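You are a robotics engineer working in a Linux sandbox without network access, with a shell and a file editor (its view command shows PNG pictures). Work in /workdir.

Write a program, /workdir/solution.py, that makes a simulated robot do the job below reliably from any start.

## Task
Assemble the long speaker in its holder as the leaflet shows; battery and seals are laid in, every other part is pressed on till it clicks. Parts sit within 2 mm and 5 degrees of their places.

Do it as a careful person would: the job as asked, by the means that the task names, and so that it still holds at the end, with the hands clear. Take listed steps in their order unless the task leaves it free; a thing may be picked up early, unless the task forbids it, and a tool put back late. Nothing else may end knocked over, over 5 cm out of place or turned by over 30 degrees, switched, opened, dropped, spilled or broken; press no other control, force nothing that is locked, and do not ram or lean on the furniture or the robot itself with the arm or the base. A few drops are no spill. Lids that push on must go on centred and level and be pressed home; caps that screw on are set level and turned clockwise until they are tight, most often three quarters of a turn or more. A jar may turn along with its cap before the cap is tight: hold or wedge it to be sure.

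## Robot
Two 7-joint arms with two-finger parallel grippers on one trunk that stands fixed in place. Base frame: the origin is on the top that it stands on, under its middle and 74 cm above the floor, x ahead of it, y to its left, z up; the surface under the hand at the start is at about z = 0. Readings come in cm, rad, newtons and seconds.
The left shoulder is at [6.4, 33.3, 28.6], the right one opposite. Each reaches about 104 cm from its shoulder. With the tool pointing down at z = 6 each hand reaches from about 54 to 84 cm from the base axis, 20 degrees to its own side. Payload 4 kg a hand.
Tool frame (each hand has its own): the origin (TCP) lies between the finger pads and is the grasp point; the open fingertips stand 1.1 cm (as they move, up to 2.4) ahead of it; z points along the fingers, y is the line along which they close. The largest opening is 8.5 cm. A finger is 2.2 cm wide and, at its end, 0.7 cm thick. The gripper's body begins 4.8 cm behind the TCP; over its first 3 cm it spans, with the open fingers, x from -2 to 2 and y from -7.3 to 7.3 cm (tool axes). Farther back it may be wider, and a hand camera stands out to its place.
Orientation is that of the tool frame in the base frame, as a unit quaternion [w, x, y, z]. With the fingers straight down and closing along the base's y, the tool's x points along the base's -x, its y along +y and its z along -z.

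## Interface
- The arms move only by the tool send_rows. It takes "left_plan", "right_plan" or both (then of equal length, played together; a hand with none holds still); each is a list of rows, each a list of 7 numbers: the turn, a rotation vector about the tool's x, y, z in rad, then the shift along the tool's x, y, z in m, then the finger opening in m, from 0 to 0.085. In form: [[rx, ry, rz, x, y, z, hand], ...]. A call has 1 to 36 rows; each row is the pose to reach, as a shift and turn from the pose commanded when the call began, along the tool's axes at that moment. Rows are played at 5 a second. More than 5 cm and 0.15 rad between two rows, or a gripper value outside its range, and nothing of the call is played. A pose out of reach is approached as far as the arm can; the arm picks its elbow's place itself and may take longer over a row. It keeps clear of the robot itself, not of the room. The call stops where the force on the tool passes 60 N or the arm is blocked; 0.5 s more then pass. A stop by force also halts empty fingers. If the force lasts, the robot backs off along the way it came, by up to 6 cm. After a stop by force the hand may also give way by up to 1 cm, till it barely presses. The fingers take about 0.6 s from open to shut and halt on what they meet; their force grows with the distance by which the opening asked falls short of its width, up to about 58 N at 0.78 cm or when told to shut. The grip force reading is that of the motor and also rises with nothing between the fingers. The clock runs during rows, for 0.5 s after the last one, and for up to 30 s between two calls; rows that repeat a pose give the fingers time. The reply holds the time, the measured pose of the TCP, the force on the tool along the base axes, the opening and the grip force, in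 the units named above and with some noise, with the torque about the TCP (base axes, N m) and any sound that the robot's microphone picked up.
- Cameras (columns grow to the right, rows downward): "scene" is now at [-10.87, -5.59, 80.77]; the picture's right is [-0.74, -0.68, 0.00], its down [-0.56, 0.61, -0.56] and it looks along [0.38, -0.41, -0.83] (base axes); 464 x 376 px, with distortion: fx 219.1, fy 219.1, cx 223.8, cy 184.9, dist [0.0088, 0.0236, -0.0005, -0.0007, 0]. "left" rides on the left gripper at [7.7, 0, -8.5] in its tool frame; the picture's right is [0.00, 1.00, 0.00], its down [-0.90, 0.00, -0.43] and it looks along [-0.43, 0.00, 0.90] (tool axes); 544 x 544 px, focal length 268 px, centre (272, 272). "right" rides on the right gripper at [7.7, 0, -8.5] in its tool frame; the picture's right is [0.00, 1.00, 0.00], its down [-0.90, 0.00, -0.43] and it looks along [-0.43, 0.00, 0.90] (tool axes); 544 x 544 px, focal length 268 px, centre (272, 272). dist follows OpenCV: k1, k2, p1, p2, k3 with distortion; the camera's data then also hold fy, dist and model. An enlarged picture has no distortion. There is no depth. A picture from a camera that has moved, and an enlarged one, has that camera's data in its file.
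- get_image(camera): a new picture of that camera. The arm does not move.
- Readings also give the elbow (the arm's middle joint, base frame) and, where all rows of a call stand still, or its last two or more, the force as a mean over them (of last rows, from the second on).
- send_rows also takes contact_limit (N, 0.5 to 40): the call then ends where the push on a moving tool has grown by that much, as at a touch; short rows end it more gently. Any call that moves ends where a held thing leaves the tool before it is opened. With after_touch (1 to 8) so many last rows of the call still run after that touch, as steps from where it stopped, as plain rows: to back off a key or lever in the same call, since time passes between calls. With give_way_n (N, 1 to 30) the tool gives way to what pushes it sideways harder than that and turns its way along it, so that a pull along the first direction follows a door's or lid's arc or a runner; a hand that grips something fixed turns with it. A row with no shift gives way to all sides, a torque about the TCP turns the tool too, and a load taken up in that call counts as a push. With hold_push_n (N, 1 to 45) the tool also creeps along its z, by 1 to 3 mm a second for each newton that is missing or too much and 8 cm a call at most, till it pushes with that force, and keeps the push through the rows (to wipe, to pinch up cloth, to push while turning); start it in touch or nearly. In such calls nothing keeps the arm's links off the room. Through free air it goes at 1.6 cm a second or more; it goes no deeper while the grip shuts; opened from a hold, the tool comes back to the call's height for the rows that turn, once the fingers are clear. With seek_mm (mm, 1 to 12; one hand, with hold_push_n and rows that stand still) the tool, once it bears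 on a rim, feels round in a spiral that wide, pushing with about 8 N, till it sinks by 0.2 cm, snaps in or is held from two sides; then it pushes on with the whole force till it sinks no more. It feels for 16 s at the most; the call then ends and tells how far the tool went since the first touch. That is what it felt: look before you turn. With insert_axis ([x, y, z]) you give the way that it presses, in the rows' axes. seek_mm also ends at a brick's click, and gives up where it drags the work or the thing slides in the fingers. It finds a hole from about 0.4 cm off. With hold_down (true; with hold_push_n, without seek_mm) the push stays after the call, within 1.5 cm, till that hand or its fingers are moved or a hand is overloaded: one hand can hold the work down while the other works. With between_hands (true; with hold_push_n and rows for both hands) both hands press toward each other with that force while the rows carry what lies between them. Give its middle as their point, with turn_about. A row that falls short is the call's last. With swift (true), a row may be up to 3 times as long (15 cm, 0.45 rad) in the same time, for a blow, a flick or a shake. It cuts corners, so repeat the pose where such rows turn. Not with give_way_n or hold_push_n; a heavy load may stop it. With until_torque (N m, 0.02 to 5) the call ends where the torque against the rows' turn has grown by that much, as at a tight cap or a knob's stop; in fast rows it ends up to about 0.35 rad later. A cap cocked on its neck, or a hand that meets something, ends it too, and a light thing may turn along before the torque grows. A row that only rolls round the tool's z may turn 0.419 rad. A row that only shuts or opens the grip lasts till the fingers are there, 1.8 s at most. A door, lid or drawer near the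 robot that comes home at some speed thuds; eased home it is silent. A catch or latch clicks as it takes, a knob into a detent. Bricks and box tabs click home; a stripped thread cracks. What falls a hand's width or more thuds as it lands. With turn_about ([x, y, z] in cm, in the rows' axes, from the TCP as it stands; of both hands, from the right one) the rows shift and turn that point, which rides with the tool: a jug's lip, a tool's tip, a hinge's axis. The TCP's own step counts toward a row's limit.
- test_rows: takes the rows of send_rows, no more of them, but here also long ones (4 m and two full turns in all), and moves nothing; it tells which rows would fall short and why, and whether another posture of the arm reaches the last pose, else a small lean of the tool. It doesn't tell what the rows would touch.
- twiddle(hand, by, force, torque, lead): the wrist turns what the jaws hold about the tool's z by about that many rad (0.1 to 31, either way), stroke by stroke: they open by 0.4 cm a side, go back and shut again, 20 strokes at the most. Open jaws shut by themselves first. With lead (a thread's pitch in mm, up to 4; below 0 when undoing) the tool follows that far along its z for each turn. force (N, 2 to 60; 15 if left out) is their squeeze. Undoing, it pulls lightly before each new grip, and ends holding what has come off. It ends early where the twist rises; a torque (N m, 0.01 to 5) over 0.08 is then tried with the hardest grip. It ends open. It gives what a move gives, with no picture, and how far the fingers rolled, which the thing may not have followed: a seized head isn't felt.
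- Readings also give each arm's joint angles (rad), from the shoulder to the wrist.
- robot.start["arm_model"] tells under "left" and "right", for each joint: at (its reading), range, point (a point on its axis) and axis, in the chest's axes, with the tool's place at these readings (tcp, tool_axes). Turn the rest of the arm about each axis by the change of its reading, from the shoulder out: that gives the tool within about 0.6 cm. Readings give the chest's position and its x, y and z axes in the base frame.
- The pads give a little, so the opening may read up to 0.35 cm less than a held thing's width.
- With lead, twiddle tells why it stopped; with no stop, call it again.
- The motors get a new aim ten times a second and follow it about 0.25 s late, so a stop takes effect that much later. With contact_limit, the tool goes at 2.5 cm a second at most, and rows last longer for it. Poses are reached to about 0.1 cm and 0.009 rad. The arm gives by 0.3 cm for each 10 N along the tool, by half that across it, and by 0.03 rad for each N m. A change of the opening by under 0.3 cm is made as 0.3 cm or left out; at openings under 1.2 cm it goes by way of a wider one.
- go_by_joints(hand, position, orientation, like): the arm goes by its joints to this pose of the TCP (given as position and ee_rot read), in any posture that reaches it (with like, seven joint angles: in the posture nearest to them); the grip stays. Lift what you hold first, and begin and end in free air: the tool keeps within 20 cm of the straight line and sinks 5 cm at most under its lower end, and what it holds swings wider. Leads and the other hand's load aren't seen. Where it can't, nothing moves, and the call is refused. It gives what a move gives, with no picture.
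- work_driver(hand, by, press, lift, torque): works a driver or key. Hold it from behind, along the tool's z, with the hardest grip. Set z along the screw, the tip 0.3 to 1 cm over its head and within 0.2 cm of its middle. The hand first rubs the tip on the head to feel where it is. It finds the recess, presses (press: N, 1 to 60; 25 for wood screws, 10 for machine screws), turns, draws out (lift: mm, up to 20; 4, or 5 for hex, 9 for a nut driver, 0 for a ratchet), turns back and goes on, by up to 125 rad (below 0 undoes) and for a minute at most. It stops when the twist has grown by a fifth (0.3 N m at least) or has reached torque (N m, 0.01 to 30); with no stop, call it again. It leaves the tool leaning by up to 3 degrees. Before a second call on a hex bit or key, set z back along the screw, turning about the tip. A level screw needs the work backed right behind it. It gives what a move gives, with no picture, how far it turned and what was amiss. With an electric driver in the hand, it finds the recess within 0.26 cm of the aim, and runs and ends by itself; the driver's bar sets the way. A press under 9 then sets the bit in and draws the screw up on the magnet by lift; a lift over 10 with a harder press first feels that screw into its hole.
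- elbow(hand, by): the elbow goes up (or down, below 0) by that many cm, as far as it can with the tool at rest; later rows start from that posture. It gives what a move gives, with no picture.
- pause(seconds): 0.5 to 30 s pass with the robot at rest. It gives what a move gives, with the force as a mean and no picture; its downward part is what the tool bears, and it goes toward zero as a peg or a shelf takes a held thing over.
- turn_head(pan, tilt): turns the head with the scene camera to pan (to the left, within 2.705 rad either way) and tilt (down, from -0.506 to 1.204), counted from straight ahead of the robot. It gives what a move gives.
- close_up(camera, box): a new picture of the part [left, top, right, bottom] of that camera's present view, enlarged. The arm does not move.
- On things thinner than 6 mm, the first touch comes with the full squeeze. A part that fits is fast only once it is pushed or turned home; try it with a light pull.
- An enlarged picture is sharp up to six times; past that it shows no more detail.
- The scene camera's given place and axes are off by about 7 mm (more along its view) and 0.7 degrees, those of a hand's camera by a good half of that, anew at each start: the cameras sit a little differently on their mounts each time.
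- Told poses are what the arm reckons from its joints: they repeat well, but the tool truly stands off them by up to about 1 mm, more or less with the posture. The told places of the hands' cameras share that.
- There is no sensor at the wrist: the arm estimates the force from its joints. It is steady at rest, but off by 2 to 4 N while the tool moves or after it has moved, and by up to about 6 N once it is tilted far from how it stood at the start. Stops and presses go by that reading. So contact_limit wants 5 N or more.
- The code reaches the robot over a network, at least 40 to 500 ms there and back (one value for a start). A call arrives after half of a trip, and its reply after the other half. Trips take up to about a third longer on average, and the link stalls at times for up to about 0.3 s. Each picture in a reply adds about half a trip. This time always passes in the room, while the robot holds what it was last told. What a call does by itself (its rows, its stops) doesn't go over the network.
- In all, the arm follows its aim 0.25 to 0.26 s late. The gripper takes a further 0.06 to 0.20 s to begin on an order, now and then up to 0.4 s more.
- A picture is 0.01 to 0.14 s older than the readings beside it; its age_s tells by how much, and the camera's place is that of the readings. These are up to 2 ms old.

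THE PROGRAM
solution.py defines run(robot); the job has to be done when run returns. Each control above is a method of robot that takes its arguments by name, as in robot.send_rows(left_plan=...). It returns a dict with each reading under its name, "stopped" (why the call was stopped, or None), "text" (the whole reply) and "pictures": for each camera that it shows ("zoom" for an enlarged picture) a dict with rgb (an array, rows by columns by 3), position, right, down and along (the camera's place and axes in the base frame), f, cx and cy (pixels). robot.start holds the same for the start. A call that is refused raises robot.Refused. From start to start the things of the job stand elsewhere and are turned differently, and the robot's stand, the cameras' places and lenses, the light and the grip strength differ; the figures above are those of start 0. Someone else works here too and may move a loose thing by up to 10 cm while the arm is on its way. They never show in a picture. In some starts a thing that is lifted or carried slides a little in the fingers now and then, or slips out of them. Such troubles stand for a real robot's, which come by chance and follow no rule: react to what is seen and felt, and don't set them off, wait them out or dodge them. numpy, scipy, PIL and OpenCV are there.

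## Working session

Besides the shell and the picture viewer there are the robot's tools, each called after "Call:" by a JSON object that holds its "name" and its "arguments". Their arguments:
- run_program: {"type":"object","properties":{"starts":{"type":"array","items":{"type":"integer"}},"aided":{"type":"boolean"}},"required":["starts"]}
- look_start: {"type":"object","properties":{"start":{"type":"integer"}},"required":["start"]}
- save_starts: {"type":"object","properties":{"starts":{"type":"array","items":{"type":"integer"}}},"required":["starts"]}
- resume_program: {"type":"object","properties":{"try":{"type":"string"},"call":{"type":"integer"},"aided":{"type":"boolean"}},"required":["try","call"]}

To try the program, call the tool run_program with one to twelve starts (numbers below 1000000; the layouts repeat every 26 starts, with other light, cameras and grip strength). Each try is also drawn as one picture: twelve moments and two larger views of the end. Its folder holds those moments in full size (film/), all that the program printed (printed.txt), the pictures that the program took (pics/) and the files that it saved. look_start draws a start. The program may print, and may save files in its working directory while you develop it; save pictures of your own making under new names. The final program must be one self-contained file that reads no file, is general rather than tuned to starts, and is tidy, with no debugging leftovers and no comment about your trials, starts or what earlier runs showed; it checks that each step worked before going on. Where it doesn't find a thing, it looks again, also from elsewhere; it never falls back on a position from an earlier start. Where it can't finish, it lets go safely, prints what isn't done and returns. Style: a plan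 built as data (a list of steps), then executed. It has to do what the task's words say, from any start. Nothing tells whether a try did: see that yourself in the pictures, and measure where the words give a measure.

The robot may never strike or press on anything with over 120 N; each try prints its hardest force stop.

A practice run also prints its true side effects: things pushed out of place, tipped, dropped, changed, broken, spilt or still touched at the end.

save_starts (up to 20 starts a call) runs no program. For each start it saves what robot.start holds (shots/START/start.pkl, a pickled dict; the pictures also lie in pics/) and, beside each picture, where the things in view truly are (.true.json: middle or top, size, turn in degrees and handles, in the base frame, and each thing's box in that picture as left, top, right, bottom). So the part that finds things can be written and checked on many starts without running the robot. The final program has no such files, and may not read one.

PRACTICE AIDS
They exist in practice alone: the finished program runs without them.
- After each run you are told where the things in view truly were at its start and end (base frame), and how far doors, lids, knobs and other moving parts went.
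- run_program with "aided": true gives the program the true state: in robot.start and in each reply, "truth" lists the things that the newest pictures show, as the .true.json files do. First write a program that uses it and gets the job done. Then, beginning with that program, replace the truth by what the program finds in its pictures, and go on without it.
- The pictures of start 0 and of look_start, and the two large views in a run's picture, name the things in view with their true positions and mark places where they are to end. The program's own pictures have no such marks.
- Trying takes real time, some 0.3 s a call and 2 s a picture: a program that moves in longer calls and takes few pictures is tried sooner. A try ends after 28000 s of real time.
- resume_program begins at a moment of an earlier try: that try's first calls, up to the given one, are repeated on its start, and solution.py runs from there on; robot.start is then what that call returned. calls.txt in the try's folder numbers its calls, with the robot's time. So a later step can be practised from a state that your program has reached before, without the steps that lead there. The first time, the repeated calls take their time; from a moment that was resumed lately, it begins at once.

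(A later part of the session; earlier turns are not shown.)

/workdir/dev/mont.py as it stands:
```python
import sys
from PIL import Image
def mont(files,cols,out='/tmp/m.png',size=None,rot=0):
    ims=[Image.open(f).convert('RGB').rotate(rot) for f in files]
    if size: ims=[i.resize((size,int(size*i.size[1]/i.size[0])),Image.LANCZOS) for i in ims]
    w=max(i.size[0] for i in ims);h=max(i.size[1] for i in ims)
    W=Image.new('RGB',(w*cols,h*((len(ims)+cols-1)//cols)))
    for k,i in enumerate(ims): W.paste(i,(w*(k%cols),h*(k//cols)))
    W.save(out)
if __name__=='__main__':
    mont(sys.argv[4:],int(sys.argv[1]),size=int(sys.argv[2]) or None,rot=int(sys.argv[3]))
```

```bash
cd /workdir; sed -n 1,330p src/h_job.py
```

```text
# ---------------------------------------------------------------- doing the job

ATTEMPTS = 10
LOOKS = 6


class Search:
    """Tells where the way into a seat most likely is, given the places where the part caught."""

    def __init__(self, free_along):
        self.spots = np.stack(np.meshgrid(*[np.linspace(-0.4, 0.4, 81)] * 2), axis=-1).reshape(-1, 2)
        self.odds = np.exp(-(self.spots ** 2).sum(1) / (2 * 0.1 ** 2))
        self.window = np.array([np.inf if free_along else 0.055, 0.055])
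        self.hops_left = 12 if free_along else 30

    def next_after(self, missed):
        self.hops_left -= 1
        if self.hops_left < 0:
            raise Trouble("it does not go in")
        self.odds *= 1 - 0.95 * np.exp(-(((self.spots - missed) / self.window) ** 4).sum(1))
        return self.spots[self.odds.argmax()]


def wiping_path(centre, radius):
    """Tool poses that sweep the corners of the shut fingertips round a circle, each no lower than at the centre."""
    corners = np.array([(1.1 * x, 0.72 * y, tip_ahead(0)) for x in BOTH for y in BOTH]) @ centre[:3, :3].T
    path = []
    for angle in np.linspace(0, 4 * np.pi, 33):
        places = np.outer(np.arange(0, 2, 0.02), turn("z", angle)[:, 0]) - corners.mean(0) * (1, 1, 0)
        radii = np.linalg.norm((places[:, None] + corners)[..., :2], axis=2)
        last = (radii.max(1) < min(1.4 + 0.15 * angle, radius)).sum()
        outer = radii[last] > min(1.5, radii[last].max() - 0.3)
        path.append(shifted(centre, places[last] + (corners[:, 2].min() - corners[outer, 2].min()) * UP))
    return path


@dataclass
class Way:
    """A part, the frame of it that a hold is to take, and the spot where it is laid down if not at its seat."""
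    cost: float
    part: Part
    frame: np.ndarray
    hold: Hold
    spot: np.ndarray = None


def unfinished(lean, before):
    """The cost of setting a part down at a lean, from which it falls either upright or into another lie."""
    if lean < 0.45:
        return 15 * lean ** 2
    return 10 + 3 * lean + 30 * max(lean - 1.5, 0) if lean < before - 0.5 else 35


class Job:
    def __init__(self, robot):
        self.scene = Scene()
        self.hands = {side: Hand(robot, side) for side in SHOULDER}
        self.hand = None
        self.hold, self.picked_from, self.failed_holds, self.pressed_in_vain = None, None, [], False
        self.spots, self.unseen, self.tried = None, None, []
        self.shell, self.before = None, None

    # -- moving about

    def travel(self, hand, goal):
        """Takes the hand to the goal: an empty one high and by the joints, a full one along a low line if it can."""
        balls, things = gripper_balls(round(hand.width, 1)), self.scene.obstacles(hand.part)
        if hand.part:
            balls = np.vstack([balls, placed(hand.held, balls_of(hand.part.kind.shape))])
        floor = 26 if self.scene.shell is None else 2.5 if hand.part else 10
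        far = np.abs(joints_for(hand.side, goal) - hand.joints).max() > 0.35
        tipping = abs(goal[2, 2] - hand.pose[2, 2]) > 0.3
        swings, glides = [(self.swing, max(floor, 5) + more) for more in (0, 10, 20)], [(self.glide, floor)]
        moves = swings + glides if far and (tipping or not hand.part) else glides + swings
        if not any(move(hand, goal, balls, things, height) for move, height in moves):
            raise Trouble(f"there is no way for the {hand.side} hand")

    @staticmethod
    def glide(hand, goal, balls, things, floor):
        way = route(hand, goal, balls, things, min(floor, max(bottom(tool, balls) for tool in (hand.pose, goal))))
        stops = [way[0], *way, way[-1], goal] if way else []
        for first in range(0, len(stops), 12):
            hand.lift_elbow()
            try:
                hand.go(*stops[first:first + 12], stride=1.5 if hand.part else 3.0)
            except OutOfReach:
                return False
        return bool(way)

    @staticmethod
    def swing(hand, goal, balls, things, floor):
        start, way = swing_route(hand, goal, balls, things, floor)
        if way and (start[2, 3] > hand.pose[2, 3] or not hand.part and abs(hand.opening - hand.width) > 0.3):
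            hand.go(start)
        arrived = bool(way) and all(map(hand.swing_to, way))
        if arrived:
            hand.go(goal)
        return arrived

    def park(self, hand):
        """Folds the arm up, turned away from the other one as far as the room allows."""
        outward = np.sign(SHOULDER[hand.side][1])
        for swing in outward * np.arange(1.3, -0.3, -0.15):
            tool = pose(SHOULDER[hand.side] + turn("z", swing) @ (27, 0, 10), turn("z", swing + np.pi) @ DOWN)
            if room_for(hand.side, tool, gripper_balls(WIDE_OPEN), self.scene.things()) >= 3:
                return self.travel(hand, tool)

    def bring(self, side, opening, goal):
        """Brings the empty hand of that side to the goal, with the other one out of its way."""
        hand = self.hands[side]
        if self.hand is not hand:
            self.park(self.hands["left" if side == "right" else "right"])
            self.hand = hand
        if hand.mount_error is None:
            hand.calibrate()
        hand.opening = opening
        self.travel(hand, goal)
        return hand

    # -- finding things

    def find_workplace(self):
        """Finds the shell in its holder and the leaflet behind it, then the parts."""
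        scene = self.scene
        for side, tool in FIRST_OUTLOOKS:
            overview = self.bring(side, WIDE_OPEN, tool).look_round()
            view, spots = overview.among(scene.things()), lattice(range(6, 61, 3), range(-75, 46, 3))
            for seen in sightings(view, SHELL_IN_HOLDER, 2, spots[view.shows(spots)])[:2]:
                if self.confirm_workplace(view, seen.frame):
                    self.spots = scene.table_spots()
                    self.unseen = np.ones(len(self.spots))
                    return self.take_stock(overview)
        raise Trouble("the holder and the leaflet are not to be seen")

    def confirm_workplace(self, overview, frame):
        scene = self.scene
        view = self.hand.look_at(SHELL_IN_HOLDER, frame, 1, scene.things())
        holder = find([view], SHELL_IN_HOLDER, frame, (0.3, 0.3, 0.03, 0.002, 0.002, 0.02))
        ways_round = [on_table(holder.frame) @ flat_pose(0, 0, 0, yaw) for yaw in (0, np.pi)]
        bench = max(ways_round, key=lambda way: way[0, 1])
        foot = bench @ pose((0, 23, 0))
        leaflet = find([overview], LEAFLET, leaflet_frame(foot), (3, 1.5, 0.01, 0.002, 0.002, 0.05), foot, 0.3)
        if min(holder.match, leaflet.match) < 0.5:
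            return False
        view = view.among([(Shape(9.0, SHELL.blocks[0]), bench)])
        scene.shell = max(ways_round, key=lambda way: fit([view], FITTINGS, way, (0.1, 0.1, 0.03, 0, 0, 0.005)).match)
        scene.bench = bench
        scene.furniture += [(SURROUNDINGS, bench), (LEAFLET, leaflet.frame)]
        return True

    def survey(self, kinds, fallen=None):
        """Looks over the table from one place after another till no part of these kinds is missing."""
        for look in range(LOOKS):
            if (look or not fallen) and not any(map(self.scene.missing, kinds)):
                return
            things, balls = self.scene.things(), gripper_balls(WIDE_OPEN)
            free = [(side, tool) for side, tool in outlooks()
                    if reaches(side, tool) and room_for(side, tool, balls, things) >= 3]
            worth = [in_sight(tool, self.spots, things) @ self.unseen * (1 if side == self.hand.side else 0.7)
                     for side, tool in free]
            side, tool = free[np.argmax(worth)]
            self.take_stock(self.bring(side, WIDE_OPEN, tool).look_round(), fallen)

    def look_down(self, side, tool):
        view = self.bring(side, WIDE_OPEN, tool).look_at(HOLDER, self.scene.shell, 1)
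        self.scene.align(view)
        return view

    def note_holder(self):
        """Keeps a picture of the holder from straight above, so that a part that falls onto it will stand out."""
        scene, things = self.scene, self.scene.things()
        tools = [scene.shell @ pose(26 * UP, turn("z", yaw) @ DOWN @ turn("y", lean)) @ pose(-MOUNT[:3, 3])
                 for yaw in np.arange(0, 2 * np.pi, np.pi / 8) for lean in (0, -0.25, -0.5)]
        tools = [tool for tool in tools if in_sight(tool, carry(scene.shell, HOLDER.corners), []).all()]
        outlook = min(product(SHOULDER, tools), key=lambda pair: strain(*pair, WIDE_OPEN, things, 1.5) + np.abs(
            joints_for(*pair) - self.hands[pair[0]].joints).max() + 5 * (pair[0] != self.hand.side))
        self.before = outlook, self.look_down(*outlook)

    def search_round(self, place, kind):
        """Forgets what is lost, and looks for a part of that kind however it lies, first near the place."""
        scene = self.scene
        scene.loose = [part for part in scene.loose if not part.lost]
        self.spots, self.tried = np.vstack([scene.table_spots(), scene.shell_spots()]), []
        self.unseen = 0.03 + np.exp(-(np.linalg.norm(self.spots[:, :2] - place[:2], axis=1) / 10) ** 2)
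        self.survey([kind], kind)

    def take_stock(self, overview, fallen=None):
        """Forgets the parts that are gone from the view, and adds the missing ones that it shows."""
        scene = self.scene
        scene.align(overview)
        for part in [part for part in scene.loose if part.view is None]:
            view = overview.among(scene.things(part))
            shown = view.shows(carry(part.frame, part.kind.shape.corners + 0.1 * UP))
            found = locate(view, part.kind, part.frame) if shown.mean() > 0.5 else Fit(part.frame, 0.0)
            if found.match > 0.3:
                part.frame = on_table(found.frame)
            elif shown.all():
                scene.loose.remove(part)
        for kind in sorted(filter(scene.missing, KINDS), key=lambda kind: kind is fallen):
            (self.pick_out_fallen if kind is fallen else self.pick_out_upright)(overview.among(scene.things()), kind)
        self.unseen *= 1 - 0.9 * in_sight(self.hand.pose, self.spots, scene.things())

    def seen_upright(self, view, kind):
        """The likeliest sightings of a kind that stands on the table."""
        spots = self.spots[view.shows(self.spots + 0.5 * UP) & (self.spots[:, 2] == 0)]
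        return [found for found in (sightings(view, kind.shape, kind.turns, spots)[:4] if len(spots) else [])
                if found.match > 0.3 and not self.scene.taken(kind, found.frame)]

    def pick_out_upright(self, view, kind):
        """Takes an enlarged look at each of the likeliest sightings of a kind, and keeps the best ones as parts."""
        scene, looks, seen = self.scene, [], [found.frame for found in self.seen_upright(view, kind)]
        while seen and scene.missing(kind):
            frame, seen = seen[0], [other for other in seen if gap(other, seen[0]) > 1.5]
            looks.append(recognise(self.hand.look_at(kind.shape, frame, 1.5, scene.things()), kind, frame[:3, 3]))
            for found in sorted(looks, key=lambda found: -found.match):
                if found.match > (0.65 if seen else 0.42) and scene.missing(kind) and not scene.taken(kind, found.frame):
                    scene.loose.append(Part(kind, on_table(found.frame), doubtful=found.match < 0.6))

    def pick_out_fallen(self, view, kind):
        """Takes an enlarged look at the oddest places in the view, and keeps what looks most like the kind."""
        scene, looks = self.scene, []
        fixed, reach = [view.known[0], *scene.furniture], kind.shape.radius
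        places = [(carry(found.frame, kind.shape.middle), found.match - 0.45) for found in self.seen_upright(view, kind)]
        places += [(place, strength) for place, strength in odd_places(view) if clearance(as_balls([place]), fixed) > 0.8]
        places = [(place, strength * self.interest(place)) for place, strength in places]
        places = [place for place, interest in sorted(places, key=lambda pair: -pair[1]) if interest > 0]
        while places and len(looks) < 5 and all(found.match < 0.55 for found, _ in looks):
            place, places = places[0], [other for other in places if np.linalg.norm((other - places[0])[:2]) > reach]
            self.tried.append(place)
            close = self.hand.look_at(kind.shape, pose(place), min(1.5 * reach, reach + 2), scene.things())
            found = identify(close, kind, place)
            looks.append((replace(found, match=found.match * (not scene.taken(kind, found.frame))), close))
        for found, close in sorted(looks, key=lambda look: -look[0].match)[:1]:
            if found.match > 0.42:
                scene.loose.append(Part(kind, found.frame, close, doubtful=found.match < 0.55))

    def interest(self, place):
        """How likely a place is for what is sought: less so where it has been looked for, and on other parts."""
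        gaps = np.linalg.norm(self.spots[:, :2] - place[:2], axis=1)
        covered = clearance(as_balls([place]), [(part.kind.shape, part.frame) for part in self.scene.loose]) < 0.4
        doubts = covered + sum(np.linalg.norm((place - other)[:2]) < 2 for other in self.tried)
        return (gaps.min() < 3) * np.sqrt(self.unseen[gaps.argmin()]) * 0.4 ** doubts

    def sight_shell(self, step, things):
        """Finds the shell's frame near the step's seat, as the working hand sees it."""
        scene = self.scene
        view = self.hand.look_at(SHELL, scene.shell, 0, things)
        leeway = 0.2, 0.2, 0.05, 0.002, 0.002, 0.005
        found = find([view], assembly(scene.done), scene.shell, leeway, scene.shell @ pose(step.seat))
        if found.match < 0.4:
            raise Trouble("the shell is not to be seen")
        self.shell, scene.shell = found.frame, on_table(found.frame)

    def sight_seat(self, step):
        """The frame of a part that lies at the step's seat, and how far it is aside and above; none where none does."""
        scene, shape = self.scene, step.kind.shape
        self.hand.set_opening(WIDE_OPEN)
        self.sight_shell(step, [(shape, scene.shell @ pose(step.seat))] if shape.radius < 6 else [])
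        seat = self.shell @ pose(step.seat)
        view = self.hand.look_at(shape, seat, 0.8, [(assembly(scene.done), scene.shell)])
        found = find([view], shape, seat, (0.15, 0.15, 0.15, 0.05, 0.05, 0.03 * (step.kind.turns != ROUND)))
        if found.match < 0.45 or not (colours_fit(view, shape, found.frame) or view.evidence(shape, found.frame) > 0.55):
            return None, np.inf, np.inf
        errors = carry(inverse(seat) @ found.frame, shape.corners * (0.8, 0.8, 0)) - shape.corners * (0.8, 0.8, 0)
        return found.frame, np.linalg.norm(errors[:, :2], axis=1).max(), errors[:, 2].max()

    # -- choosing holds

    def bother(self, hold):
        """What a hold costs wherever it is used: more with the idle hand, and where the like has failed."""
        return hold.cost + 1.5 * (hold.side != self.hand.side) + 1.2 * sum(map(hold.resembles, self.failed_holds)) ** 2

    def ranked(self, kind, grips, strain_of):
        """The feasible holds with their costs, the cheapest first."""
        costs = {hold: self.bother(hold) + strain_of(hold)[0] for hold in holds_of(kind, grips)}
        return {hold: costs[hold] for hold in sorted(costs, key=costs.get) if costs[hold] < np.inf}

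    def ways_to_seat(self, step, part):
        """Ways to pick an upright part: for its seat at once, or to regrip it at a spot."""
        scene, kind = self.scene, part.kind
        picking = self.ranked(kind, kind.grips, lambda hold: scene.pick_strain(hold, part, twins(kind, part.frame)))
        seating = self.ranked(kind, kind.grips, lambda hold: scene.seat_strain(hold, step, part))
        frames = {hold: scene.pick_strain(hold, part, twins(kind, part.frame))[1] for hold in picking}
        ways = [Way(seating[hold] + picking[hold], part, frames[hold], hold) for hold in seating if hold in picking]
        pairs = [(picking[first] + 2 * seating[second] + REGRIP_COST, first, second)
                 for first in list(picking)[:3] for second in list(seating)[:2]]
        for cost, first, second in sorted(pairs, key=lambda pair: pair[0]):
            if all(cost < way.cost for way in ways) and (spot := scene.spot_for(part, first, second=second)) is not None:
                ways.append(Way(cost, part, frames[first], first, spot))
        return ways

    def ways_to_right(self, part):
        """A way to pick a part however it lies: to turn it towards upright, or to lay it where that can be done."""
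        scene, kind, frame = self.scene, part.kind, part.frame
        plans = [(self.bother(hold) + unfinished(lean_of(kind, turned), lean_of(kind, frame)), hold, turned)
                 for hold in grabs(kind, frame) for turned in (turned_up(kind, frame, hold), frame)]
        plans.sort(key=lambda plan: plan[0])
        handiest = next((hold for _, hold, _ in plans if straddles(kind, frame, hold)), None)
        for hopeful in (True, False):
            strains = ((scene.pick_strain(hold, part, [frame])[0], cost, hold, turned) for cost, hold, turned in plans
                       if (turned is not frame) == hopeful and straddles(kind, frame, hold))
            feasible = [(cost + strain + 8 * drop, hold, lie)
                        for strain, cost, hold, turned in islice((entry for entry in strains if entry[0] < np.inf), 25)
                        for lie, drop in [landing(kind, turned, hold)]]
            for cost, hold, lie in sorted(feasible, key=lambda entry: entry[0])[:4]:
                stuck = lean_of(kind, lie) > max(lean_of(kind, frame) - 0.5, 0.45)
                if (spot := scene.spot_for(part, hold, lie, handiest if stuck else None)) is not None:
                    return [Way(cost + REGRIP_COST, part, frame, hold, spot)]
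        return []

    def ways_to_clear(self, part):
        """Ways to take a neighbour away that lies close to the part."""
        scene, ways, balls = self.scene, [], placed(part.frame, balls_of(part.kind.shape))
        for other in scene.loose:
            if other is not part and other.view is None and clearance(balls, [(other.kind.shape, other.frame)]) < 2:
                frames = twins(other.kind, other.frame)
                picking = self.ranked(other.kind, other.kind.grips, lambda hold: scene.pick_strain(hold, other, frames))
                ways += [Way(CLEARING_COST + picking[hold], other, scene.pick_strain(hold, other, frames)[1], hold, spot)
                         for hold in list(picking)[:2] if (spot := scene.spot_for(other, hold)) is not None]
        return ways

    def choose(self, step):
        """The handiest way to get on with a part for the step; one that has fallen comes first."""
        ways, parts = [], self.scene.parts(step.kind)
        for part in [part for part in parts if part.view] or parts:
            ways += tilt_of(part.frame) < UPRIGHT and self.ways_to_seat(step, part) or self.ways_to_right(part)
            ways += self.ways_to_clear(part)
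        if not ways:
```

```bash
cd /workdir; sed -n 331,620p src/h_job.py
```

```text
            raise Trouble("no hand can take it from where it lies" if parts else "it is not to be found")
        return min(ways, key=lambda way: way.cost)

    # -- handling parts

    def inspect(self, way):
        """Brings the hand over the part and looks at it; tells whether it lies as the hold needs it to."""
        scene, part, kind, self.hold = self.scene, way.part, way.part.kind, way.hold
        opening = min(way.hold.grip.width + 2.5, WIDE_OPEN)
        hand = self.bring(way.hold.side, max(opening, 5.0) if part.view else opening, shifted(way.frame @ way.hold.tool, HOVER * UP))
        if HOLDER.box.outside(carry(inverse(scene.shell), part.middle)) < 2:
            scene.align(hand.look_at(HOLDER, scene.shell, 0))
        view = hand.look_at(kind.shape, way.frame, 1.0, scene.things(part))
        found = identify(view, kind, part.middle, (part.view, way.frame)) if part.view else locate(view, kind, way.frame)
        if found.match < (0.33 if part.view and not part.doubtful else 0.4):
            scene.decoys += [part.frame] if part.doubtful else []
            scene.loose.remove(part)
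            raise Trouble("it is no longer where it was")
        part.frame = twin_like(kind, found.frame, way.frame) if part.view else on_table(found.frame)
        part.frame, part.doubtful = min(ways_up(kind, part.frame), key=lambda frame: tilt_of(frame) > np.pi - 0.5), False
        return (angle_between(part.frame, way.frame) < 0.2 and (way.spot is not None or tilt_of(part.frame) < UPRIGHT)
                and scene.pick_strain(way.hold, part, [part.frame], 0.08)[0] < np.inf)

    def take(self, part, hold):
        """Closes the fingers on the part that the hand is over."""
        hand, grip, tool = self.hand, hold.grip, part.frame @ hold.tool
        hand.opening = grip.width + APPROACH
        depth = carry(part.frame, part.kind.shape.skin)[:, 2].max() - bottom(tool, gripper_balls(round(hand.opening, 2)))
        hand.go(shifted(tool, (depth + 0.5) * UP), contact_limit=15)
        if hand.follow([tool, tool], 0.4, contact_limit=10) and hand.pose[2, 3] > tool[2, 3] + 0.2:
            raise Trouble("the fingers meet something")
        hand.set_opening(grip.width - grip.squeeze)
        while not grip.seats and hand.width < hand.opening + 0.12 and hand.opening > max(grip.width - 1.5, 0.2):
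            hand.set_opening(hand.opening - 0.4)
        hand.part, hand.held, part.view, self.picked_from = part, inverse(hand.pose) @ part.frame, None, part.frame
        hand.feel_part()

    def sight_held(self, leeway):
        """Finds how the part really lies in the hand, and tells whether it has slid; a small one then has to be laid down."""
        hand, part, shape = self.hand, self.hand.part, self.hand.part.kind.shape
        view, pads = hand.look_at(shape, part.frame, 0.6), hand.pose @ pose((0, 0, tip_ahead(hand.width) - 0.3))
        steady = fit([view], shape, part.frame, leeway, pads)
        moved = find([view], shape, part.frame, (0.25, leeway[1] + 0.025, 0.25, 0.01, 0.08, 0.02), pads)
        slid = moved.match > steady.match + 0.1 and view.apart(shape, steady.frame, moved.frame) > 0.12
        part.frame = moved.frame if slid else steady.frame
        hand.held = inverse(hand.pose) @ part.frame
        if (moved.match < 0.58 or shape.radius < 3 or self.hold.grip.slide) if slid else steady.match < 0.28:
            raise Trouble("it has slid in the fingers")
        if slid:
            self.hold = replace(self.hold, tool=inverse(hand.held))
        return slid

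    def lay_down(self, spot):
        """Puts the held part on the table; how it lies is not known unless it was set down upright."""
        hand, part = self.hand, self.hand.part
        goal = spot @ inverse(hand.held)
        self.travel(hand, shifted(goal, 2.5 * UP))
        if not hand.follow([shifted(goal, 0.9 * UP)], 0.6, contact_limit=10):
            hand.follow([shifted(goal, -0.5 * UP)], 0.15, contact_limit=6)
        part.lost = tilt_of(spot) > 3 * UPRIGHT or abs(hand.pose[2, 3] - goal[2, 3]) > 0.3
        hand.part, part.frame = None, on_table(part.frame)
        hand.set_opening(hand.width + 1.0)
        hand.rise(HOVER)

    def fetch(self, step):
        """Takes a part for the step, upright and in a hold that can seat it."""
        for _ in range(10):
            way = self.choose(step)
            if self.inspect(way):
                hand = self.hand
                self.take(way.part, way.hold)
                if way.spot is None:
                    self.sight_held((0.1, 0.025 + abs(hand.width - way.hold.grip.width), 0.025, 0.005, 0.005, 0.02))
                    hand.rise(1.5)
                    return way.part
                hand.rise(1.5)
                self.lay_down(way.spot)
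                if way.part.lost:
                    self.search_round(way.spot[:3, 3], way.part.kind)
        raise Trouble("no hold suits it")

    def peeking(self, tool):
        """The tool pose moved aside so far that a long part in the hand leaves the shell's rim in view."""
        hand, scene, shape = self.hand, self.scene, self.hand.part.kind.shape
        rim, balls = carry(scene.shell, SHELL.blocks[0].outline(0.5)[0] + 4.8 * UP), gripper_balls(round(hand.width, 1))
        places = [shifted(tool, scene.shell[:3, 0] * way) for way in (-3.5, 3.5) if shape.radius > 6]
        places = [there for there in places
                  if reaches(hand.side, there) and room_for(hand.side, there, balls, scene.things(hand.part)) > 0.5]
        return max([tool, *places], key=lambda there: in_sight(there, rim, [(shape, there @ hand.held)]).sum())

    def aim_at_seat(self, step):
        """Brings the held part over its seat; gives the tool pose that seats the part."""
        hand, scene, part = self.hand, self.scene, self.hand.part
        height = max(assembly(scene.done).high[2] - step.seat[2], 0) + 1.0
        for _ in range(3):
            cost, seat = scene.seat_strain(self.hold, step, part, hand.joints[6])
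            if cost == np.inf:
                break
            seat = inverse(scene.shell) @ seat
            self.travel(hand, self.peeking(shifted(scene.shell @ seat, height * UP) @ inverse(hand.held)))
            if not self.sight_held((0.05, 0.03, 0.03, 0.01, 0.03, 0.02)):
                self.sight_shell(step, [(part.kind.shape, part.frame)])
                return self.shell @ seat @ inverse(hand.held)
        raise Trouble("it cannot be seated as it is held")

    def hemmed_in(self):
        """Whether the held part has no room to move across the shell."""
        hand, across, ends = self.hand, self.scene.shell[:3, 1], []
        start = shifted(hand.pose, 0.06 * UP)
        for side in (*BOTH, 0):
            hand.play([shifted(start, 0.18 * side * across)] * 3, loaded=True)
            ends.append((hand.pose[:3, 3] + GIVE * hand.force) @ across)
        return ends[0] - ends[1] < 0.18

    def lower(self, step, goal):
        """Lowers the held part to its seat, feeling for the way in where it catches."""
        hand, axes = self.hand, self.scene.shell[:3, :2]
        search, hop = Search(step.free_along), np.zeros(3)
        hand.go(at_height(goal, hand.pose[2, 3]), stride=1)
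        hand.follow([shifted(goal, 2.2 * UP)], 0.8, contact_limit=8)
        rest = hand.force
        while True:
            hand.follow([shifted(goal, hop - 0.25 * UP)], 0.15, contact_limit=6)
            caught = hand.pose[2, 3] - goal[2, 3]
            if caught < step.entry or caught < step.entry + 0.18 and self.hemmed_in():
                return
            while hand.pose[2, 3] - goal[2, 3] > max(caught - 0.15, step.entry - 0.08):
                missed = (hand.pose[:3, 3] - goal[:3, 3]) * (1, 1, 0)
                hand.aim = shifted(hand.aim, 0.6 * (missed - hop - GIVE * (hand.force - rest) * (1, 1, 0)))
                hop = axes @ search.next_after(missed @ axes)
                over, aside = (shifted(goal, place + (caught + 0.15) * UP) for place in (missed, hop))
                hand.play([over, over, aside, aside, *[shifted(aside, -0.45 * UP)] * 2], loaded=True)

    def let_go(self):
        """Frees the fingers; where the shell leaves them no room to open, they slide off the part's end."""
        hand, grip = self.hand, self.hold.grip
        hand.part = None
        for slide in (grip.slide, 0.8, 0.8):
            hand.set_opening(grip.width + grip.slack + 0.1 * (grip.slide > 0))
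            if grip.slide:
                hand.follow([shifted(hand.pose, self.scene.shell[:3, 0] * slide)] * 2, 0.25)
                hand.set_opening(grip.width - 0.6)
            if hand.width < hand.opening + 0.3:
                break
        hand.follow([shifted(hand.pose, 4 * UP)], 0.5)

    def put_in(self, step):
        """Takes a part to the step's seat and leaves it there."""
        part = self.fetch(step)
        goal = self.aim_at_seat(step)
        self.lower(step, goal)
        if step.clicks and not self.hold.grip.drop:
            self.hand.press(13, self.hand.pose[2, 3] - goal[2, 3] + 0.15)
        self.let_go()
        self.pressed_in_vain = False
        return part

    def wipe(self, step, tool):
        """Sweeps the shut fingertips round just over the collar, so that a ring that has caught on it drops."""
        hand, opening = self.hand, self.hand.opening
        path = wiping_path(pose((*carry(self.shell, step.seat)[:2], tool[2, 3] + 0.24), tool[:3, :3]), step.collar + 0.17)
        hand.opening = 0.0
        hand.go(shifted(path[0], UP), stride=0.8)
        hand.follow([*path, path[0], shifted(path[0], UP)], 0.3)
        hand.opening = opening

    def hover_to_press(self, step, part):
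        """Brings a hand over the step's seat; gives the tool pose in which its fingertips are on the seated part."""
        scene = self.scene
        seats, things = twins(step.kind, scene.shell @ pose(step.seat)), scene.things(part)
        choices = self.ranked(step.kind, step.kind.presses, lambda hold: best_twin(hold, seats, hold.grip.width, things, 0.02))
        if not choices:
            raise Trouble("no hand can press it")
        hold = next(iter(choices))
        tool = self.shell @ inverse(scene.shell) @ best_twin(hold, seats, hold.grip.width, things, 0.02)[1] @ hold.tool
        self.bring(hold.side, hold.grip.width, shifted(tool, HOVER * UP))
        return tool

    def press_home(self, step, part):
        """Presses the part with the fingertips: firmly where it has to click, else lightly."""
        tool, hand = self.hover_to_press(step, part), self.hand
        if step.collar:
            self.wipe(step, tool)
        hand.go(shifted(tool, 1.2 * UP), stride=1, contact_limit=10)
        hand.follow([shifted(tool, -0.3 * UP)], 0.15, contact_limit=6)
        hand.press(52 if step.clicks else 12, 0.8)
        hand.follow([shifted(hand.pose, UP)], 0.5)
        hand.rise(HOVER - 1)

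    def sits(self, step, part):
        """Makes sure by sight that a part that is only laid in lies in its seat."""
        frame, aside, above = self.sight_seat(step)
        if frame is None:
            part.lost = True
            raise Trouble("it is not at its seat")
        part.frame = frame
        return aside < 0.2 and above < 0.22

    def clicks(self):
        return sum(hand.clicks for hand in self.hands.values())

    def install(self, step, part, clicks):
        """Puts a part in, unless one already lies at the seat, and presses till it is home."""
        part = part or self.put_in(step)
        for _ in range(3):
            if not step.clicks or self.clicks() == clicks:
                self.press_home(step, part)
            if self.clicks() > clicks if step.clicks else self.sits(step, part):
                self.scene.loose.remove(part)
                self.scene.done += (step,)
                return
        self.pressed_in_vain = True
        raise Trouble("it does not click" if step.clicks else "it lies askew")

    def free_hand(self):
        """Backs the hand off, and lays down what it holds: at a free spot, or else where it came from."""
        hand = self.hand
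        if not hand.part:
            hand.set_opening(max(hand.opening, hand.width + 0.3))
        hand.follow([shifted(hand.pose, np.clip(15 - hand.pose[2, 3], 0, HOVER) * UP)], 0.5, contact_limit=20)
        if hand.part:
            hold = replace(self.hold, tool=inverse(hand.held))
            spot = self.scene.spot_for(hand.part, hold, landing(hand.part.kind, hand.part.frame, hold)[0])
            self.lay_down(self.picked_from if spot is None else spot)

    def left_in_seat(self, step):
        """The part that lies at the step's seat and only has to be pressed, if there is one."""
        self.shell = self.scene.shell
        for part in self.scene.parts(step.kind):
            if not self.pressed_in_vain and gap(pose(part.middle), self.shell @ pose(step.seat)) < 0.8:
                self.hover_to_press(step, part)
                frame, aside, above = self.sight_seat(step)
                if aside < 0.3 and above < step.entry + 0.3:
                    part.frame, part.lost = frame, False
                    return part
        return None

    def recover(self, step, clicks):
        """Empties the hand and looks again round the place of the trouble; gives a part that has got into its seat."""
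        scene, place = self.scene, self.hand.pose[:3, 3]
        self.failed_holds.append(self.hold)
        if step.clicks and self.clicks() > clicks:
            self.hand.part = None
            self.free_hand()
            return min(scene.parts(step.kind), key=lambda part: gap(part.frame, scene.shell @ pose(step.seat)))
        self.free_hand()
        if part := self.left_in_seat(step):
            return part
        for part in scene.parts(step.kind):
            part.lost |= part.view is not None or part.kind.domed or scene.over_shell(part.middle)
        self.search_round(place, step.kind)
        return self.left_in_seat(step)

    def perform(self, step):
        self.failed_holds, self.pressed_in_vain, clicks = [], False, self.clicks()
        self.note_holder()
        for attempt in range(ATTEMPTS):
            try:
                return self.install(step, self.recover(step, clicks) if attempt else None, clicks)
            except Exception as trouble:
                print(f"{step.name}: {trouble}")
        raise Trouble(f"the {step.name} could not be put in")


def run(robot):
    job = Job(robot)
    try:
        job.find_workplace()
        job.survey(KINDS)
        for step in PLAN:
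            job.perform(step)
    except Exception as trouble:
        print(f"Stopped: {trouble}")
    try:
        job.free_hand()
        job.park(job.hand)
    except Exception as trouble:
        print(f"While drawing back: {trouble}")
    undone = [step.name for step in PLAN[len(job.scene.done):]]
    print(f"Not done: {', '.join(undone)}." if undone else "The speaker is assembled.")
```

```bash
cd /workdir; cat dev/build.sh; cat dev/dbg.py; echo ------; cat dev/data.py; echo ------; cat dev/drop.py; echo -----; cat dev/lab2.py; ls runs | tail -30; ls runs/053*/ | head -120
```

```text
#!/bin/bash
# build.sh [extra dev files]: concatenates src + extras into solution.py
cd /workdir; cat src/*.py "$@" > solution.py; python -m py_compile solution.py && wc -l solution.py

import pickle, time, os, sys, traceback
from PIL import Image
np.set_printoptions(precision=3,suppress=True,linewidth=200)
class Enough(BaseException): pass
COUNT=[0]; LOG=[None]; NCALL=[0]; LAST=[{}]; T0=time.time(); JOB=[None]
def log(*a):
    if LOG[0] is None: LOG[0]=open('log.txt','a',buffering=1)
    print(f'[{NCALL[0]}]',*a,file=LOG[0])
def kname(k): return k.name.replace(' ','_')
def shape_name(s):
    for k in KINDS:
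        if k.shape is s: return kname(k)
    return {id(LEAFLET):'leaflet',id(SHELL_IN_HOLDER):'holder'}.get(id(s),'fingers' if isinstance(s,FingerEdges) else 'shell')
def keep(name,view,**kw):
    pickle.dump(dict(png=cv2.imencode('.png',view.rgb)[1],camera=view.camera,f=view.focal,c=view.centre+.5,tool=view.known[0][1] if view.known else None,
        width=-1 if not view.known else round(2*(view.known[0][0].blocks[0].y-.35),1),**kw),open(name+'.pkl','wb'))
def state(job):
    s=job.scene
    return dict(loose=[(kname(p.kind),p.frame) for p in s.loose if not p.lost],done=[x.name for x in s.done],shell=s.shell,bench=s.bench,leaf=[f for sh,f in s.furniture if sh is LEAFLET],
      hands={k:(h.mount_error,h.offset,h.opening) for k,h in job.hands.items()},working=job.hand.side if job.hand else None)
_find=find
def find(views,shape,frame,leeway,pivot=None,grain=.06):
    found=_find(views,shape,frame,leeway,pivot,grain); tag=sys._getframe(1).f_code.co_name
    if tag=='<listcomp>': tag=sys._getframe(2).f_code.co_name
    if tag in('locate','refined','realigned'): return found
    COUNT[0]+=1; name=f"{COUNT[0]:03d}_{tag}_{shape_name(shape)}"; view=views[0]
    log('FIND',name,'match %.2f'%found.match,step_of(inverse(frame)@found.frame),'at',found.frame[:3,3].round(2),round(np.degrees(yaw_of(found.frame))))
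    draw(view,shape,found.frame,name)
    keep(name,view,before=frame,frame=found.frame,leeway=leeway,pivot=pivot,state=state(JOB[0]),match=found.match)
    return found
_locate=locate
def locate(view,kind,frame):
    found=_locate(view,kind,frame); tag=sys._getframe(1).f_code.co_name
    if tag=='inspect' or tag=='take_stock' and found.match<.5:
        COUNT[0]+=1; name=f"{COUNT[0]:03d}_{tag}_{kname(kind)}"
        log('LOCATE',name,'match %.2f'%found.match,step_of(inverse(frame)@found.frame),'at',found.frame[:3,3].round(2),round(np.degrees(yaw_of(found.frame))))
        draw(view,kind.shape,found.frame,name); keep(name,view,before=frame,frame=found.frame,state=state(JOB[0]),match=found.match)
    return found
_identify=identify
def identify(view,kind,place,earlier=None):
    t=time.time(); found=_identify(view,kind,place,earlier); COUNT[0]+=1; name=f"{COUNT[0]:03d}_identify_{kname(kind)}"
    log('IDENT',name,'match %.2f'%found.match,'at',carry(found.frame,kind.shape.middle).round(2),'up',found.frame[2,:3].round(2),'tilt',round(np.degrees(tilt_of(found.frame))),'%.0fs'%(time.time()-t))
    draw(view,kind.shape,found.frame,name); keep(name,view,place=place,frame=found.frame,state=state(JOB[0]),match=found.match)
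    return found
_recognise=recognise
def recognise(view,kind,place):
    found=_recognise(view,kind,place); COUNT[0]+=1; name=f"{COUNT[0]:03d}_recognise_{kname(kind)}"
    log('RECOG',name,'match %.2f'%found.match,'at',found.frame[:3,3].round(2),round(np.degrees(yaw_of(found.frame))))
    draw(view,kind.shape,found.frame,name); keep(name,view,place=place,frame=found.frame,state=state(JOB[0]),match=found.match)
    return found
def draw(view,shape,frame,name):
    im=(255*(view.rgb/255.)**.7).astype(np.uint8)
    for u in view.edges(shape,frame)[1]: cv2.circle(im,(int(u[0]*16),int(u[1]*16)),10,(255,0,255),-1,cv2.LINE_AA,4)
    Image.fromarray(im).save(name+'.jpg',quality=85)
_fit=fit
def fit(views,shape,frame,leeway,pivot=None,*a,**k):
    found=_fit(views,shape,frame,leeway,pivot,*a,**k); tag=sys._getframe(1).f_code.co_name
    if tag in('sight_held','<lambda>'): log('FIT ',tag,'match %.2f'%found.match,step_of(inverse(frame)@found.frame))
    return found
_sightings=sightings
def sightings(view,shape,turns,spots):
    r=_sightings(view,shape,turns,spots); r and r[0].match>.25 and log('  seen' if len(spots)>5 else '    zoom',shape_name(shape),' '.join('%.2f@%.1f,%.1f,%.1f'%(f.match,*f.frame[:3,3]) for f in r[:4])); return r
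_round=Hand.look_round
def look_round(self):
    v=_round(self); COUNT[0]+=1; name=f'{COUNT[0]:03d}_round'; keep(name,v,state=state(JOB[0])); Image.fromarray(v.rgb).save(name+'.jpg',quality=85); log('ROUND',name,self.side,self.pose[:3,3].round()); return v
Hand.look_round=look_round
_read=Hand.read
def read(self,reply):
    _read(self,reply); f=sys._getframe(1); names=[]
    while f and len(names)<5:
        if f.f_code.co_name not in('play','g','<listcomp>'): names.append(f.f_code.co_name)
        f=f.f_back
    who=[n for n in names if n not in('follow','go','set_opening','rise','wrapped')]
    log('  ',self.side[0],names[0],who[0] if who else '',self.pose[:3,3].round(2),'F',self.force.round(0),'w',self.width,'g',reply[self.side+'_grip_force'],'t',reply['clock'],'j3 %.2f'%self.joints[2],reply.get('heard') or '',(self.stopped or '').replace('the force on the tool changed by as much as was asked','TOUCH').split('; the commanded')[0][:110])
Hand.read=read
def wrap(name,show):
    f=getattr(Job,name)
    def wrapped(self,*a,**k):
        log(name.upper(),show(self,*a,**k))
        try: return f(self,*a,**k)
        except Trouble as e:
            if name in('install','recover'): log('TROUBLE',e)
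            if name=='install' and ('to be found' in str(e) or 'no hand can' in str(e)):
                LAST[0]['n']=LAST[0].get('n',0)+1
                if LAST[0]['n']>3: raise Enough('lost')
            raise
        except Exception:
            if name in('install','recover'): log('BUG',traceback.format_exc()[-1500:]); print('BUG',traceback.format_exc()[-300:])
            raise
    setattr(Job,name,wrapped)
def save(job,step):
    if len(job.scene.done)>=UNTIL: raise Enough('enough')
    pickle.dump(state(job),open(f'state_{NCALL[0]}.pkl','wb')); return step.name+f' real {time.time()-T0:.0f}'
wrap('perform',save); wrap('install',lambda j,s,p,c:s.name+(' IN SEAT' if p else '')); wrap('recover',lambda j,s,c:'')
def show_way(j,w):
    h=w.hold; g=h.grip; t=w.frame@h.tool
    return f'{kname(w.part.kind)} {w.part.middle.round(1)} tilt {np.degrees(tilt_of(w.frame)):.0f} {h.side} lean {np.degrees(h.lean):.0f} w {g.width:.1f} low {g.low:.2f} gcost {g.cost:.1f} cost {w.cost:.1f} close {t[:3,1].round(2)}'+('' if w.spot is None else f' -> spot {w.spot[:3,3].round(1)} tilt {np.degrees(tilt_of(w.spot)):.0f}')
wrap('inspect',show_way)
wrap('lay_down',lambda j,s:f'{s[:3,3].round(1)} tilt {np.degrees(np.arccos(min(1,s[2,2]))):.0f}'); wrap('lower',lambda j,s,g:g[:3,3].round(2))
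_choose=Job.choose
def choose(j,s):
    t=time.time()
    try: return _choose(j,s)
    finally: log('choose took %.1f'%(time.time()-t))
Job.choose=choose
DROPS={}
_travel=Job.travel
def travel(j,hand,goal):
    todo=DROPS.get(PLAN[len(j.scene.done)].name) if hand.part and sys._getframe(1).f_code.co_name=='aim_at_seat' else None
    if not todo: return _travel(j,hand,goal)
    where,height,tip=todo.pop(0)
    if where=='here': hand.rise(height)
    else:
        _travel(j,hand,goal); hand.go(shifted(hand.pose,j.scene.shell[:3,:3]@np.array([*where,height])),stride=1)
    if tip: hand.go(hand.pose@pose(axes=turn('y',tip)))
    log('DROP',where,height,hand.part.frame[:3,3].round(1)); w=hand.opening; part=hand.part; hand.part=None
    hand.set_opening(hand.width+1.5); hand.part=part; hand.set_opening(w); raise Trouble('test drop')
Job.travel=travel
_seat=Job.sight_seat
def sight_seat(j,s): r=_seat(j,s); log('SEAT aside %.2f above %.2f'%r[1:]); return r
Job.sight_seat=sight_seat
_init=Job.__init__
def init(self,robot): _init(self,robot); JOB[0]=self
Job.__init__=init
class Counted:
    def __init__(s,r): s.r=r; s.start=r.start; s.Refused=r.Refused
    def __getattr__(s,k):
        f=getattr(s.r,k)
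        def g(**kw):
            NCALL[0]+=1
            try: r=f(**kw)
            except s.Refused as e: log('REFUSED',k,str(e)[:200],np.round(kw.get('position',0),1),np.round(kw.get('like',0),2)); raise
            if k=='close_up' and r.get('heard'): log('   heard',r['heard'])
            return r
        return g
BYNAME={**{k.name:k for k in KINDS},**{kname(k):k for k in KINDS}}
def load_state(job,d):
    s=job.scene; s.loose=[Part(BYNAME[k],f) for k,f in d["loose"] if k in BYNAME]; s.done=tuple(PLAN[:d['done']] if isinstance(d['done'],int) else [x for x in PLAN if x.name in d['done']]); s.shell=d['shell']; s.bench=d['bench']
    s.furniture+=[(SURROUNDINGS,s.bench)]+[(LEAFLET,f) for f in d['leaf']]; job.hand=job.hands[d['working']]
    for k,v in d['hands'].items(): h=job.hands[k]; h.mount_error,h.offset,h.opening=v
    job.spots=s.table_spots(); job.unseen=np.ones(len(job.spots))
RESUME=None; FALLEN=None; UNTIL=99; SETUP=None
_run=run
def run(robot):
    if callable(SETUP): SETUP(robot)
    if RESUME:
        d=pickle.load(open(RESUME,'rb')); d=d.get('state',d)
        NCALL[0]=FALLEN or int(RESUME.split('_')[-1][:-4]); Job.find_workplace=lambda job: load_state(job,d)
        _p=Job.perform; Job.perform=lambda job,step: None if step in job.scene.done else _p(job,step)
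        if FALLEN:
            _put=Job.put_in
            def put_in(job,step):
                Job.put_in=_put; h=job.hand; h.opening=h.width
                p=min(job.scene.parts(step.kind),key=lambda p:gap(p.frame,h.pose)); p.lost=True; p.frame=h.pose; raise Trouble('resumed after a fall')
            Job.put_in=put_in
    try: _run(Counted(robot))
    except Enough as e: print(e)
    except Exception: print(traceback.format_exc()[-900:])
    print('real',round(time.time()-T0),'calls',NCALL[0])
------

# practice only: drops over the shell, pictures before and after; the step is then skipped or recovered
SETS=[(['battery','board','baffle'],['battery clip','module'],5),(['battery clip','module'],[],4)]
MODE={}; ROBOT=[None]
def SETUP(robot):
    for n in range(99):
        try: os.mkdir(f'/workdir/dev/tick/{n}'); break
        except FileExistsError: pass
    MODE['n']=n; ROBOT[0]=robot; MODE['rng']=np.random.default_rng(n+int(os.path.basename(os.getcwd())[:3])*100); log('SET',n); print('SET',n)
def drop_it(job,step):
    rng=MODE['rng']; part=job.fetch(step); goal=job.aim_at_seat(step); hand=job.hand
    off=np.zeros(3) if rng.random()<.25 else np.r_[rng.normal(0,1.8),rng.normal(0,1.0),.3]
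    hand.go(shifted(at_height(goal,hand.pose[2,3]),job.scene.shell[:3,:3]@off),stride=1)
    log('DROP',step.name,off); held=part.frame; hand.part=None; hand.set_opening(hand.width+1.5); hand.rise(4)
    return part,held
def truth_of(job):
    r=ROBOT[0].close_up(camera=job.hand.side,box=[0,0,544,544]); return r.get('truth')
def record(job,step,held,part):
    outlook,ref=job.before; now=job.look_down(*outlook); COUNT[0]+=1; name=f'{COUNT[0]:03d}_drop_{kname(step.kind)}'
    tr=truth_of(job); st=state(job); keep(name+'_ref',ref,state=st); keep(name+'_now',now,state=st,held=held,truth=tr,seat=step.seat)
    key={'battery':'battery pack','clip':'clip','board':'circuit','module':'module','baffle':'baffle'}.get(step.kind.name,step.kind.name)
    hits=[t for t in (tr or []) if key in str(t.get('name'))]; log('TRUTH',hits)
    place=min([np.array(t['centre']) for t in hits] or [held[:3,3]*(1,1,0)+2*UP],key=lambda p:np.linalg.norm((p-held[:3,3])[:2]))
    reach=step.kind.shape.radius
    keep(name+'_close',job.hand.look_at(step.kind.shape,pose(place-step.kind.shape.middle),min(1.5*reach,reach+2)),state=st,place=place)
    hold=Hold(job.hand.side,step.kind.grips[0],0.,tool_on(Grip(0,ACROSS,2,0,1),False,0.))
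    for lean in (0,.25,-.25,.5):
        c,f=best_twin(replace(hold,tool=tool_on(hold.grip,False,lean)),[flat_pose(*place[:2],5.5,yaw_of(job.scene.shell)+y) for y in (0,np.pi)],5,job.scene.furniture,1)
        if c<np.inf:
            job.bring(hold.side,5.,shifted(f@tool_on(hold.grip,False,lean),2*UP)); job.scene.align(job.hand.look_at(HOLDER,job.scene.shell,0))
            keep(name+'_side',job.hand.look_at(step.kind.shape,pose(place-step.kind.shape.middle),reach),state=state(job),place=place); break
_perform=Job.perform
def perform(job,step):
    drops,skips,until=SETS[MODE['n']%len(SETS)]
    if len(job.scene.done)+MODE.get('skipped',0)>=until: raise Enough('enough')
    if step.name in skips: MODE['skipped']=MODE.get('skipped',0)+1; return
    if step.name not in drops: return _perform(job,step)
    job.note_holder(); job.failed_holds=[]
    part,held=drop_it(job,step); job.scene.loose.remove(part); record(job,step,held,part); MODE['skipped']=MODE.get('skipped',0)+1
Job.perform=perform
------

# practice only: drops over the holder and the shell
SETS=[{'battery':[((2,2),.3,0)],'module':[((-3,.5),.3,0)],'first seal':[((3,1.5),.3,0)],'bass disc':[((2.5,.5),.3,0)],'grille':[((2,2.5),.3,0)]},
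      {'battery clip':[((4,.8),.3,0)],'baffle':[((-2,2.2),.3,0)],'first driver':[((3,1),.3,0)],'button':[((-4,1),.3,0)]},
      {'board':[((-2,2),.3,0)],'second seal':[((-2.5,-1),.3,0)],'second driver':[((-4,3),.3,0)],'knob':[((-3,3),.3,0)]},
      {'battery clip':[((0,3.2),.3,0)],'module':[((3,-2),.3,0)],'bass disc':[((1,3.5),.3,0)],'button':[((-7,0),.3,0)]}]
def SETUP(robot):
    for n in range(99):
        try: os.mkdir(f'/workdir/dev/tick/{n}'); break
        except FileExistsError: pass
    DROPS.update(SETS[n%len(SETS)]); log('SET',n); print('SET',n)
-----
import sys,pickle,glob,json,os,time
sys.path.insert(0,'/workdir/dev')
for _f in sorted(glob.glob('/workdir/src/*.py')): exec(compile(open(_f).read(),_f,'exec'))
from PIL import Image
from mont import mont
np.set_printoptions(precision=3,suppress=True,linewidth=200)
def kname(k): return k.name.replace(' ','_')
BYNAME={**{k.name:k for k in KINDS},**{kname(k):k for k in KINDS}}
def load(f): return pickle.load(open(f,'rb'))
def overlay(v,objs,name,gamma=.7,scale=1):
    im=(255*(v.rgb/255.)**gamma).astype(np.uint8); im=cv2.resize(im,None,fx=scale,fy=scale,interpolation=cv2.INTER_CUBIC)
    for sh,T in objs:
        for u in (v.edges(sh,T)[1]+.5)*scale-.5: cv2.circle(im,(int(u[0]*16),int(u[1]*16)),12,(255,0,255),-1,cv2.LINE_AA,4)
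    Image.fromarray(im).save(name); return name
def kept(f):
    d=load(f); rgb=d['rgb'] if 'rgb' in d else cv2.imdecode(d['png'],1)
    v=View(dict(rgb=rgb,f=d['f'],cx=d['c'][0],cy=d['c'][1]),d['camera'],[(gripper_shape(round(d.get('width',8.5),1)),d['tool'])] if d.get('tool') is not None else []); v.d=d; return v
def scene_of(d):
    s=Scene(); s.loose=[Part(BYNAME[k],f) for k,f in d["loose"] if k in BYNAME]; s.done=tuple(PLAN[:d['done']] if isinstance(d['done'],int) else [x for x in PLAN if x.name in d['done']]); s.shell=d['shell']; s.bench=d['bench']
    if s.bench is not None: s.furniture+=[(SURROUNDINGS,s.bench)]+[(LEAFLET,f) for f in d['leaf']]
    return s
def ray(v,u): return v.camera[:3,:3]@np.r_[(np.array(u)-v.centre)/v.focal,1]
def ground(v,u,z=0): r=ray(v,u); return v.eye+r*(z-v.eye[2])/r[2]
def tri(*vu):
    A=0;b=0
    for v,u in vu: r=unit(ray(v,u)); M=np.eye(3)-np.outer(r,r); A=A+M; b=b+M@v.eye
    return np.linalg.solve(A,b)
048_start43
048_start47
048_start49
048_start58
049_start36
049_start39
050_start44
050_start45
050_start46
050_start48
051_start60
051_start61
051_start63
051_start64
051_start67
051_start75
052_start52
052_start53
052_start54
052_start55
052_start56
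052_start57
052_start59
052_start62
052_start65
052_start66
052_start68
052_start69
053_start1000
053_start1001
runs/053_start1000/:
001_calibrate_fingers.jpg
001_calibrate_fingers.pkl
002_calibrate_fingers.jpg
002_calibrate_fingers.pkl
003_round.jpg
003_round.pkl
004_confirm_workplace_holder.jpg
004_confirm_workplace_holder.pkl
005_confirm_workplace_leaflet.jpg
005_confirm_workplace_leaflet.pkl
006_align_shell.jpg
006_align_shell.pkl
007_recognise_grille.jpg
007_recognise_grille.pkl
008_recognise_baffle.jpg
008_recognise_baffle.pkl
009_recognise_board.jpg
009_recognise_board.pkl
010_recognise_battery.jpg
010_recognise_battery.pkl
011_recognise_seal.jpg
011_recognise_seal.pkl
012_recognise_seal.jpg
012_recognise_seal.pkl
013_recognise_driver.jpg
013_recognise_driver.pkl
014_recognise_driver.jpg
014_recognise_driver.pkl
015_recognise_bass_disc.jpg
015_recognise_bass_disc.pkl
016_recognise_module.jpg
016_recognise_module.pkl
017_recognise_knob.jpg
017_recognise_knob.pkl
018_recognise_knob.jpg
018_recognise_knob.pkl
019_recognise_clip.jpg
019_recognise_clip.pkl
020_round.jpg
020_round.pkl
021_align_shell.jpg
021_align_shell.pkl
022_recognise_button.jpg
022_recognise_button.pkl
023_align_shell.jpg
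023_align_shell.pkl
024_inspect_battery.jpg
024_inspect_battery.pkl
025_sight_held_battery.jpg
025_sight_held_battery.pkl
026_sight_held_battery.jpg
026_sight_held_battery.pkl
027_sight_shell_shell.jpg
027_sight_shell_shell.pkl
028_sight_shell_shell.jpg
028_sight_shell_shell.pkl
029_sight_seat_battery.jpg
029_sight_seat_battery.pkl
030_align_shell.jpg
030_align_shell.pkl
031_inspect_clip.jpg
031_inspect_clip.pkl
032_sight_held_clip.jpg
032_sight_held_clip.pkl
033_sight_held_clip.jpg
033_sight_held_clip.pkl
034_sight_shell_shell.jpg
034_sight_shell_shell.pkl
035_align_shell.jpg
035_align_shell.pkl
036_drop_clip_close.pkl
036_drop_clip_now.pkl
036_drop_clip_ref.pkl
036_drop_clip_side.pkl
037_align_shell.jpg
037_align_shell.pkl
038_align_shell.jpg
038_align_shell.pkl
039_inspect_board.jpg
039_inspect_board.pkl
040_sight_held_board.jpg
040_sight_held_board.pkl
041_sight_held_board.jpg
041_sight_held_board.pkl
042_sight_shell_shell.jpg
042_sight_shell_shell.pkl
043_round.jpg
043_round.pkl
044_align_shell.jpg
044_align_shell.pkl
045_recognise_clip.jpg
045_recognise_clip.pkl
046_recognise_board.jpg
046_recognise_board.pkl
047_identify_board.jpg
047_identify_board.pkl
048_recognise_board.jpg
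048_recognise_board.pkl
049_identify_board.jpg
049_identify_board.pkl
050_recognise_board.jpg
050_recognise_board.pkl
051_identify_board.jpg
051_identify_board.pkl
052_recognise_board.jpg
052_recognise_board.pkl
053_identify_board.jpg
053_identify_board.pkl
054_recognise_board.jpg
054_recognise_board.pkl
055_identify_board.jpg
055_identify_board.pkl
056_round.jpg
056_round.pkl
057_align_shell.jpg
057_align_shell.pkl
058_recognise_clip.jpg
058_recognise_clip.pkl
059_recognise_clip.jpg
```

```bash
cd /workdir; cat dev/slips.py; python dev/slips.py runs/04[4-9]_* runs/05[12]_* 2>&1 | tail -70; ls runs/053*/*drop*now*
```

```text
import re,glob,sys,numpy as np
num=r'\[\s*(-?[\d.]+)\s+(-?[\d.]+)\s+(-?[\d.]+)\s*\]'
picks=0
for f in sorted(glob.glob('/workdir/runs/0*/log.txt')):
    if f.split('/')[-2][:3]<(sys.argv[1] if len(sys.argv)>1 else '035'): continue
    L=open(f).read().split('\n'); shell=None; grip=None; step=''; last=None; drop=False; n=0; out=[]
    for l in L:
        if 'confirm_workplace_holder' in l or 'sight_shell_shell' in l:
            m=re.search('at '+num,l); shell=np.array(m.groups(),float) if m else shell
        if 'PERFORM' in l: step=l.split('PERFORM')[1].split('real')[0].strip()
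        if 'DROP' in l: drop=True
        m=re.search(num+r' F .* w ([\d.]+) g ([\d.]+) t ([\d.]+)',l)
        if m:
            last=(np.array(m.groups()[:3],float),float(m[6]),l.split()[2:4])
            if 'set_opening take' in l: grip=last; drop=False; n+=1
        if 'TROUBLE' in l and ('between the fingers' in l or 'slid' in l or 'slipped' in l) and not drop and grip and shell is not None and last[1]>grip[1]:
            out.append('   %-14s %s dt %.1f moved %.1f  rel shell %s %s'%(step,'slid' if 'slid' in l else 'LOST',last[1]-grip[1],np.linalg.norm((last[0]-grip[0])[:2]),(last[0]-shell).round(1),last[2])); grip=None
    if out: print(f.split('/')[-2],n,'picks'); print('\n'.join(out))
runs/053_start1000/036_drop_clip_now.pkl
runs/053_start1001/034_drop_battery_now.pkl
runs/053_start1001/042_drop_board_now.pkl
```

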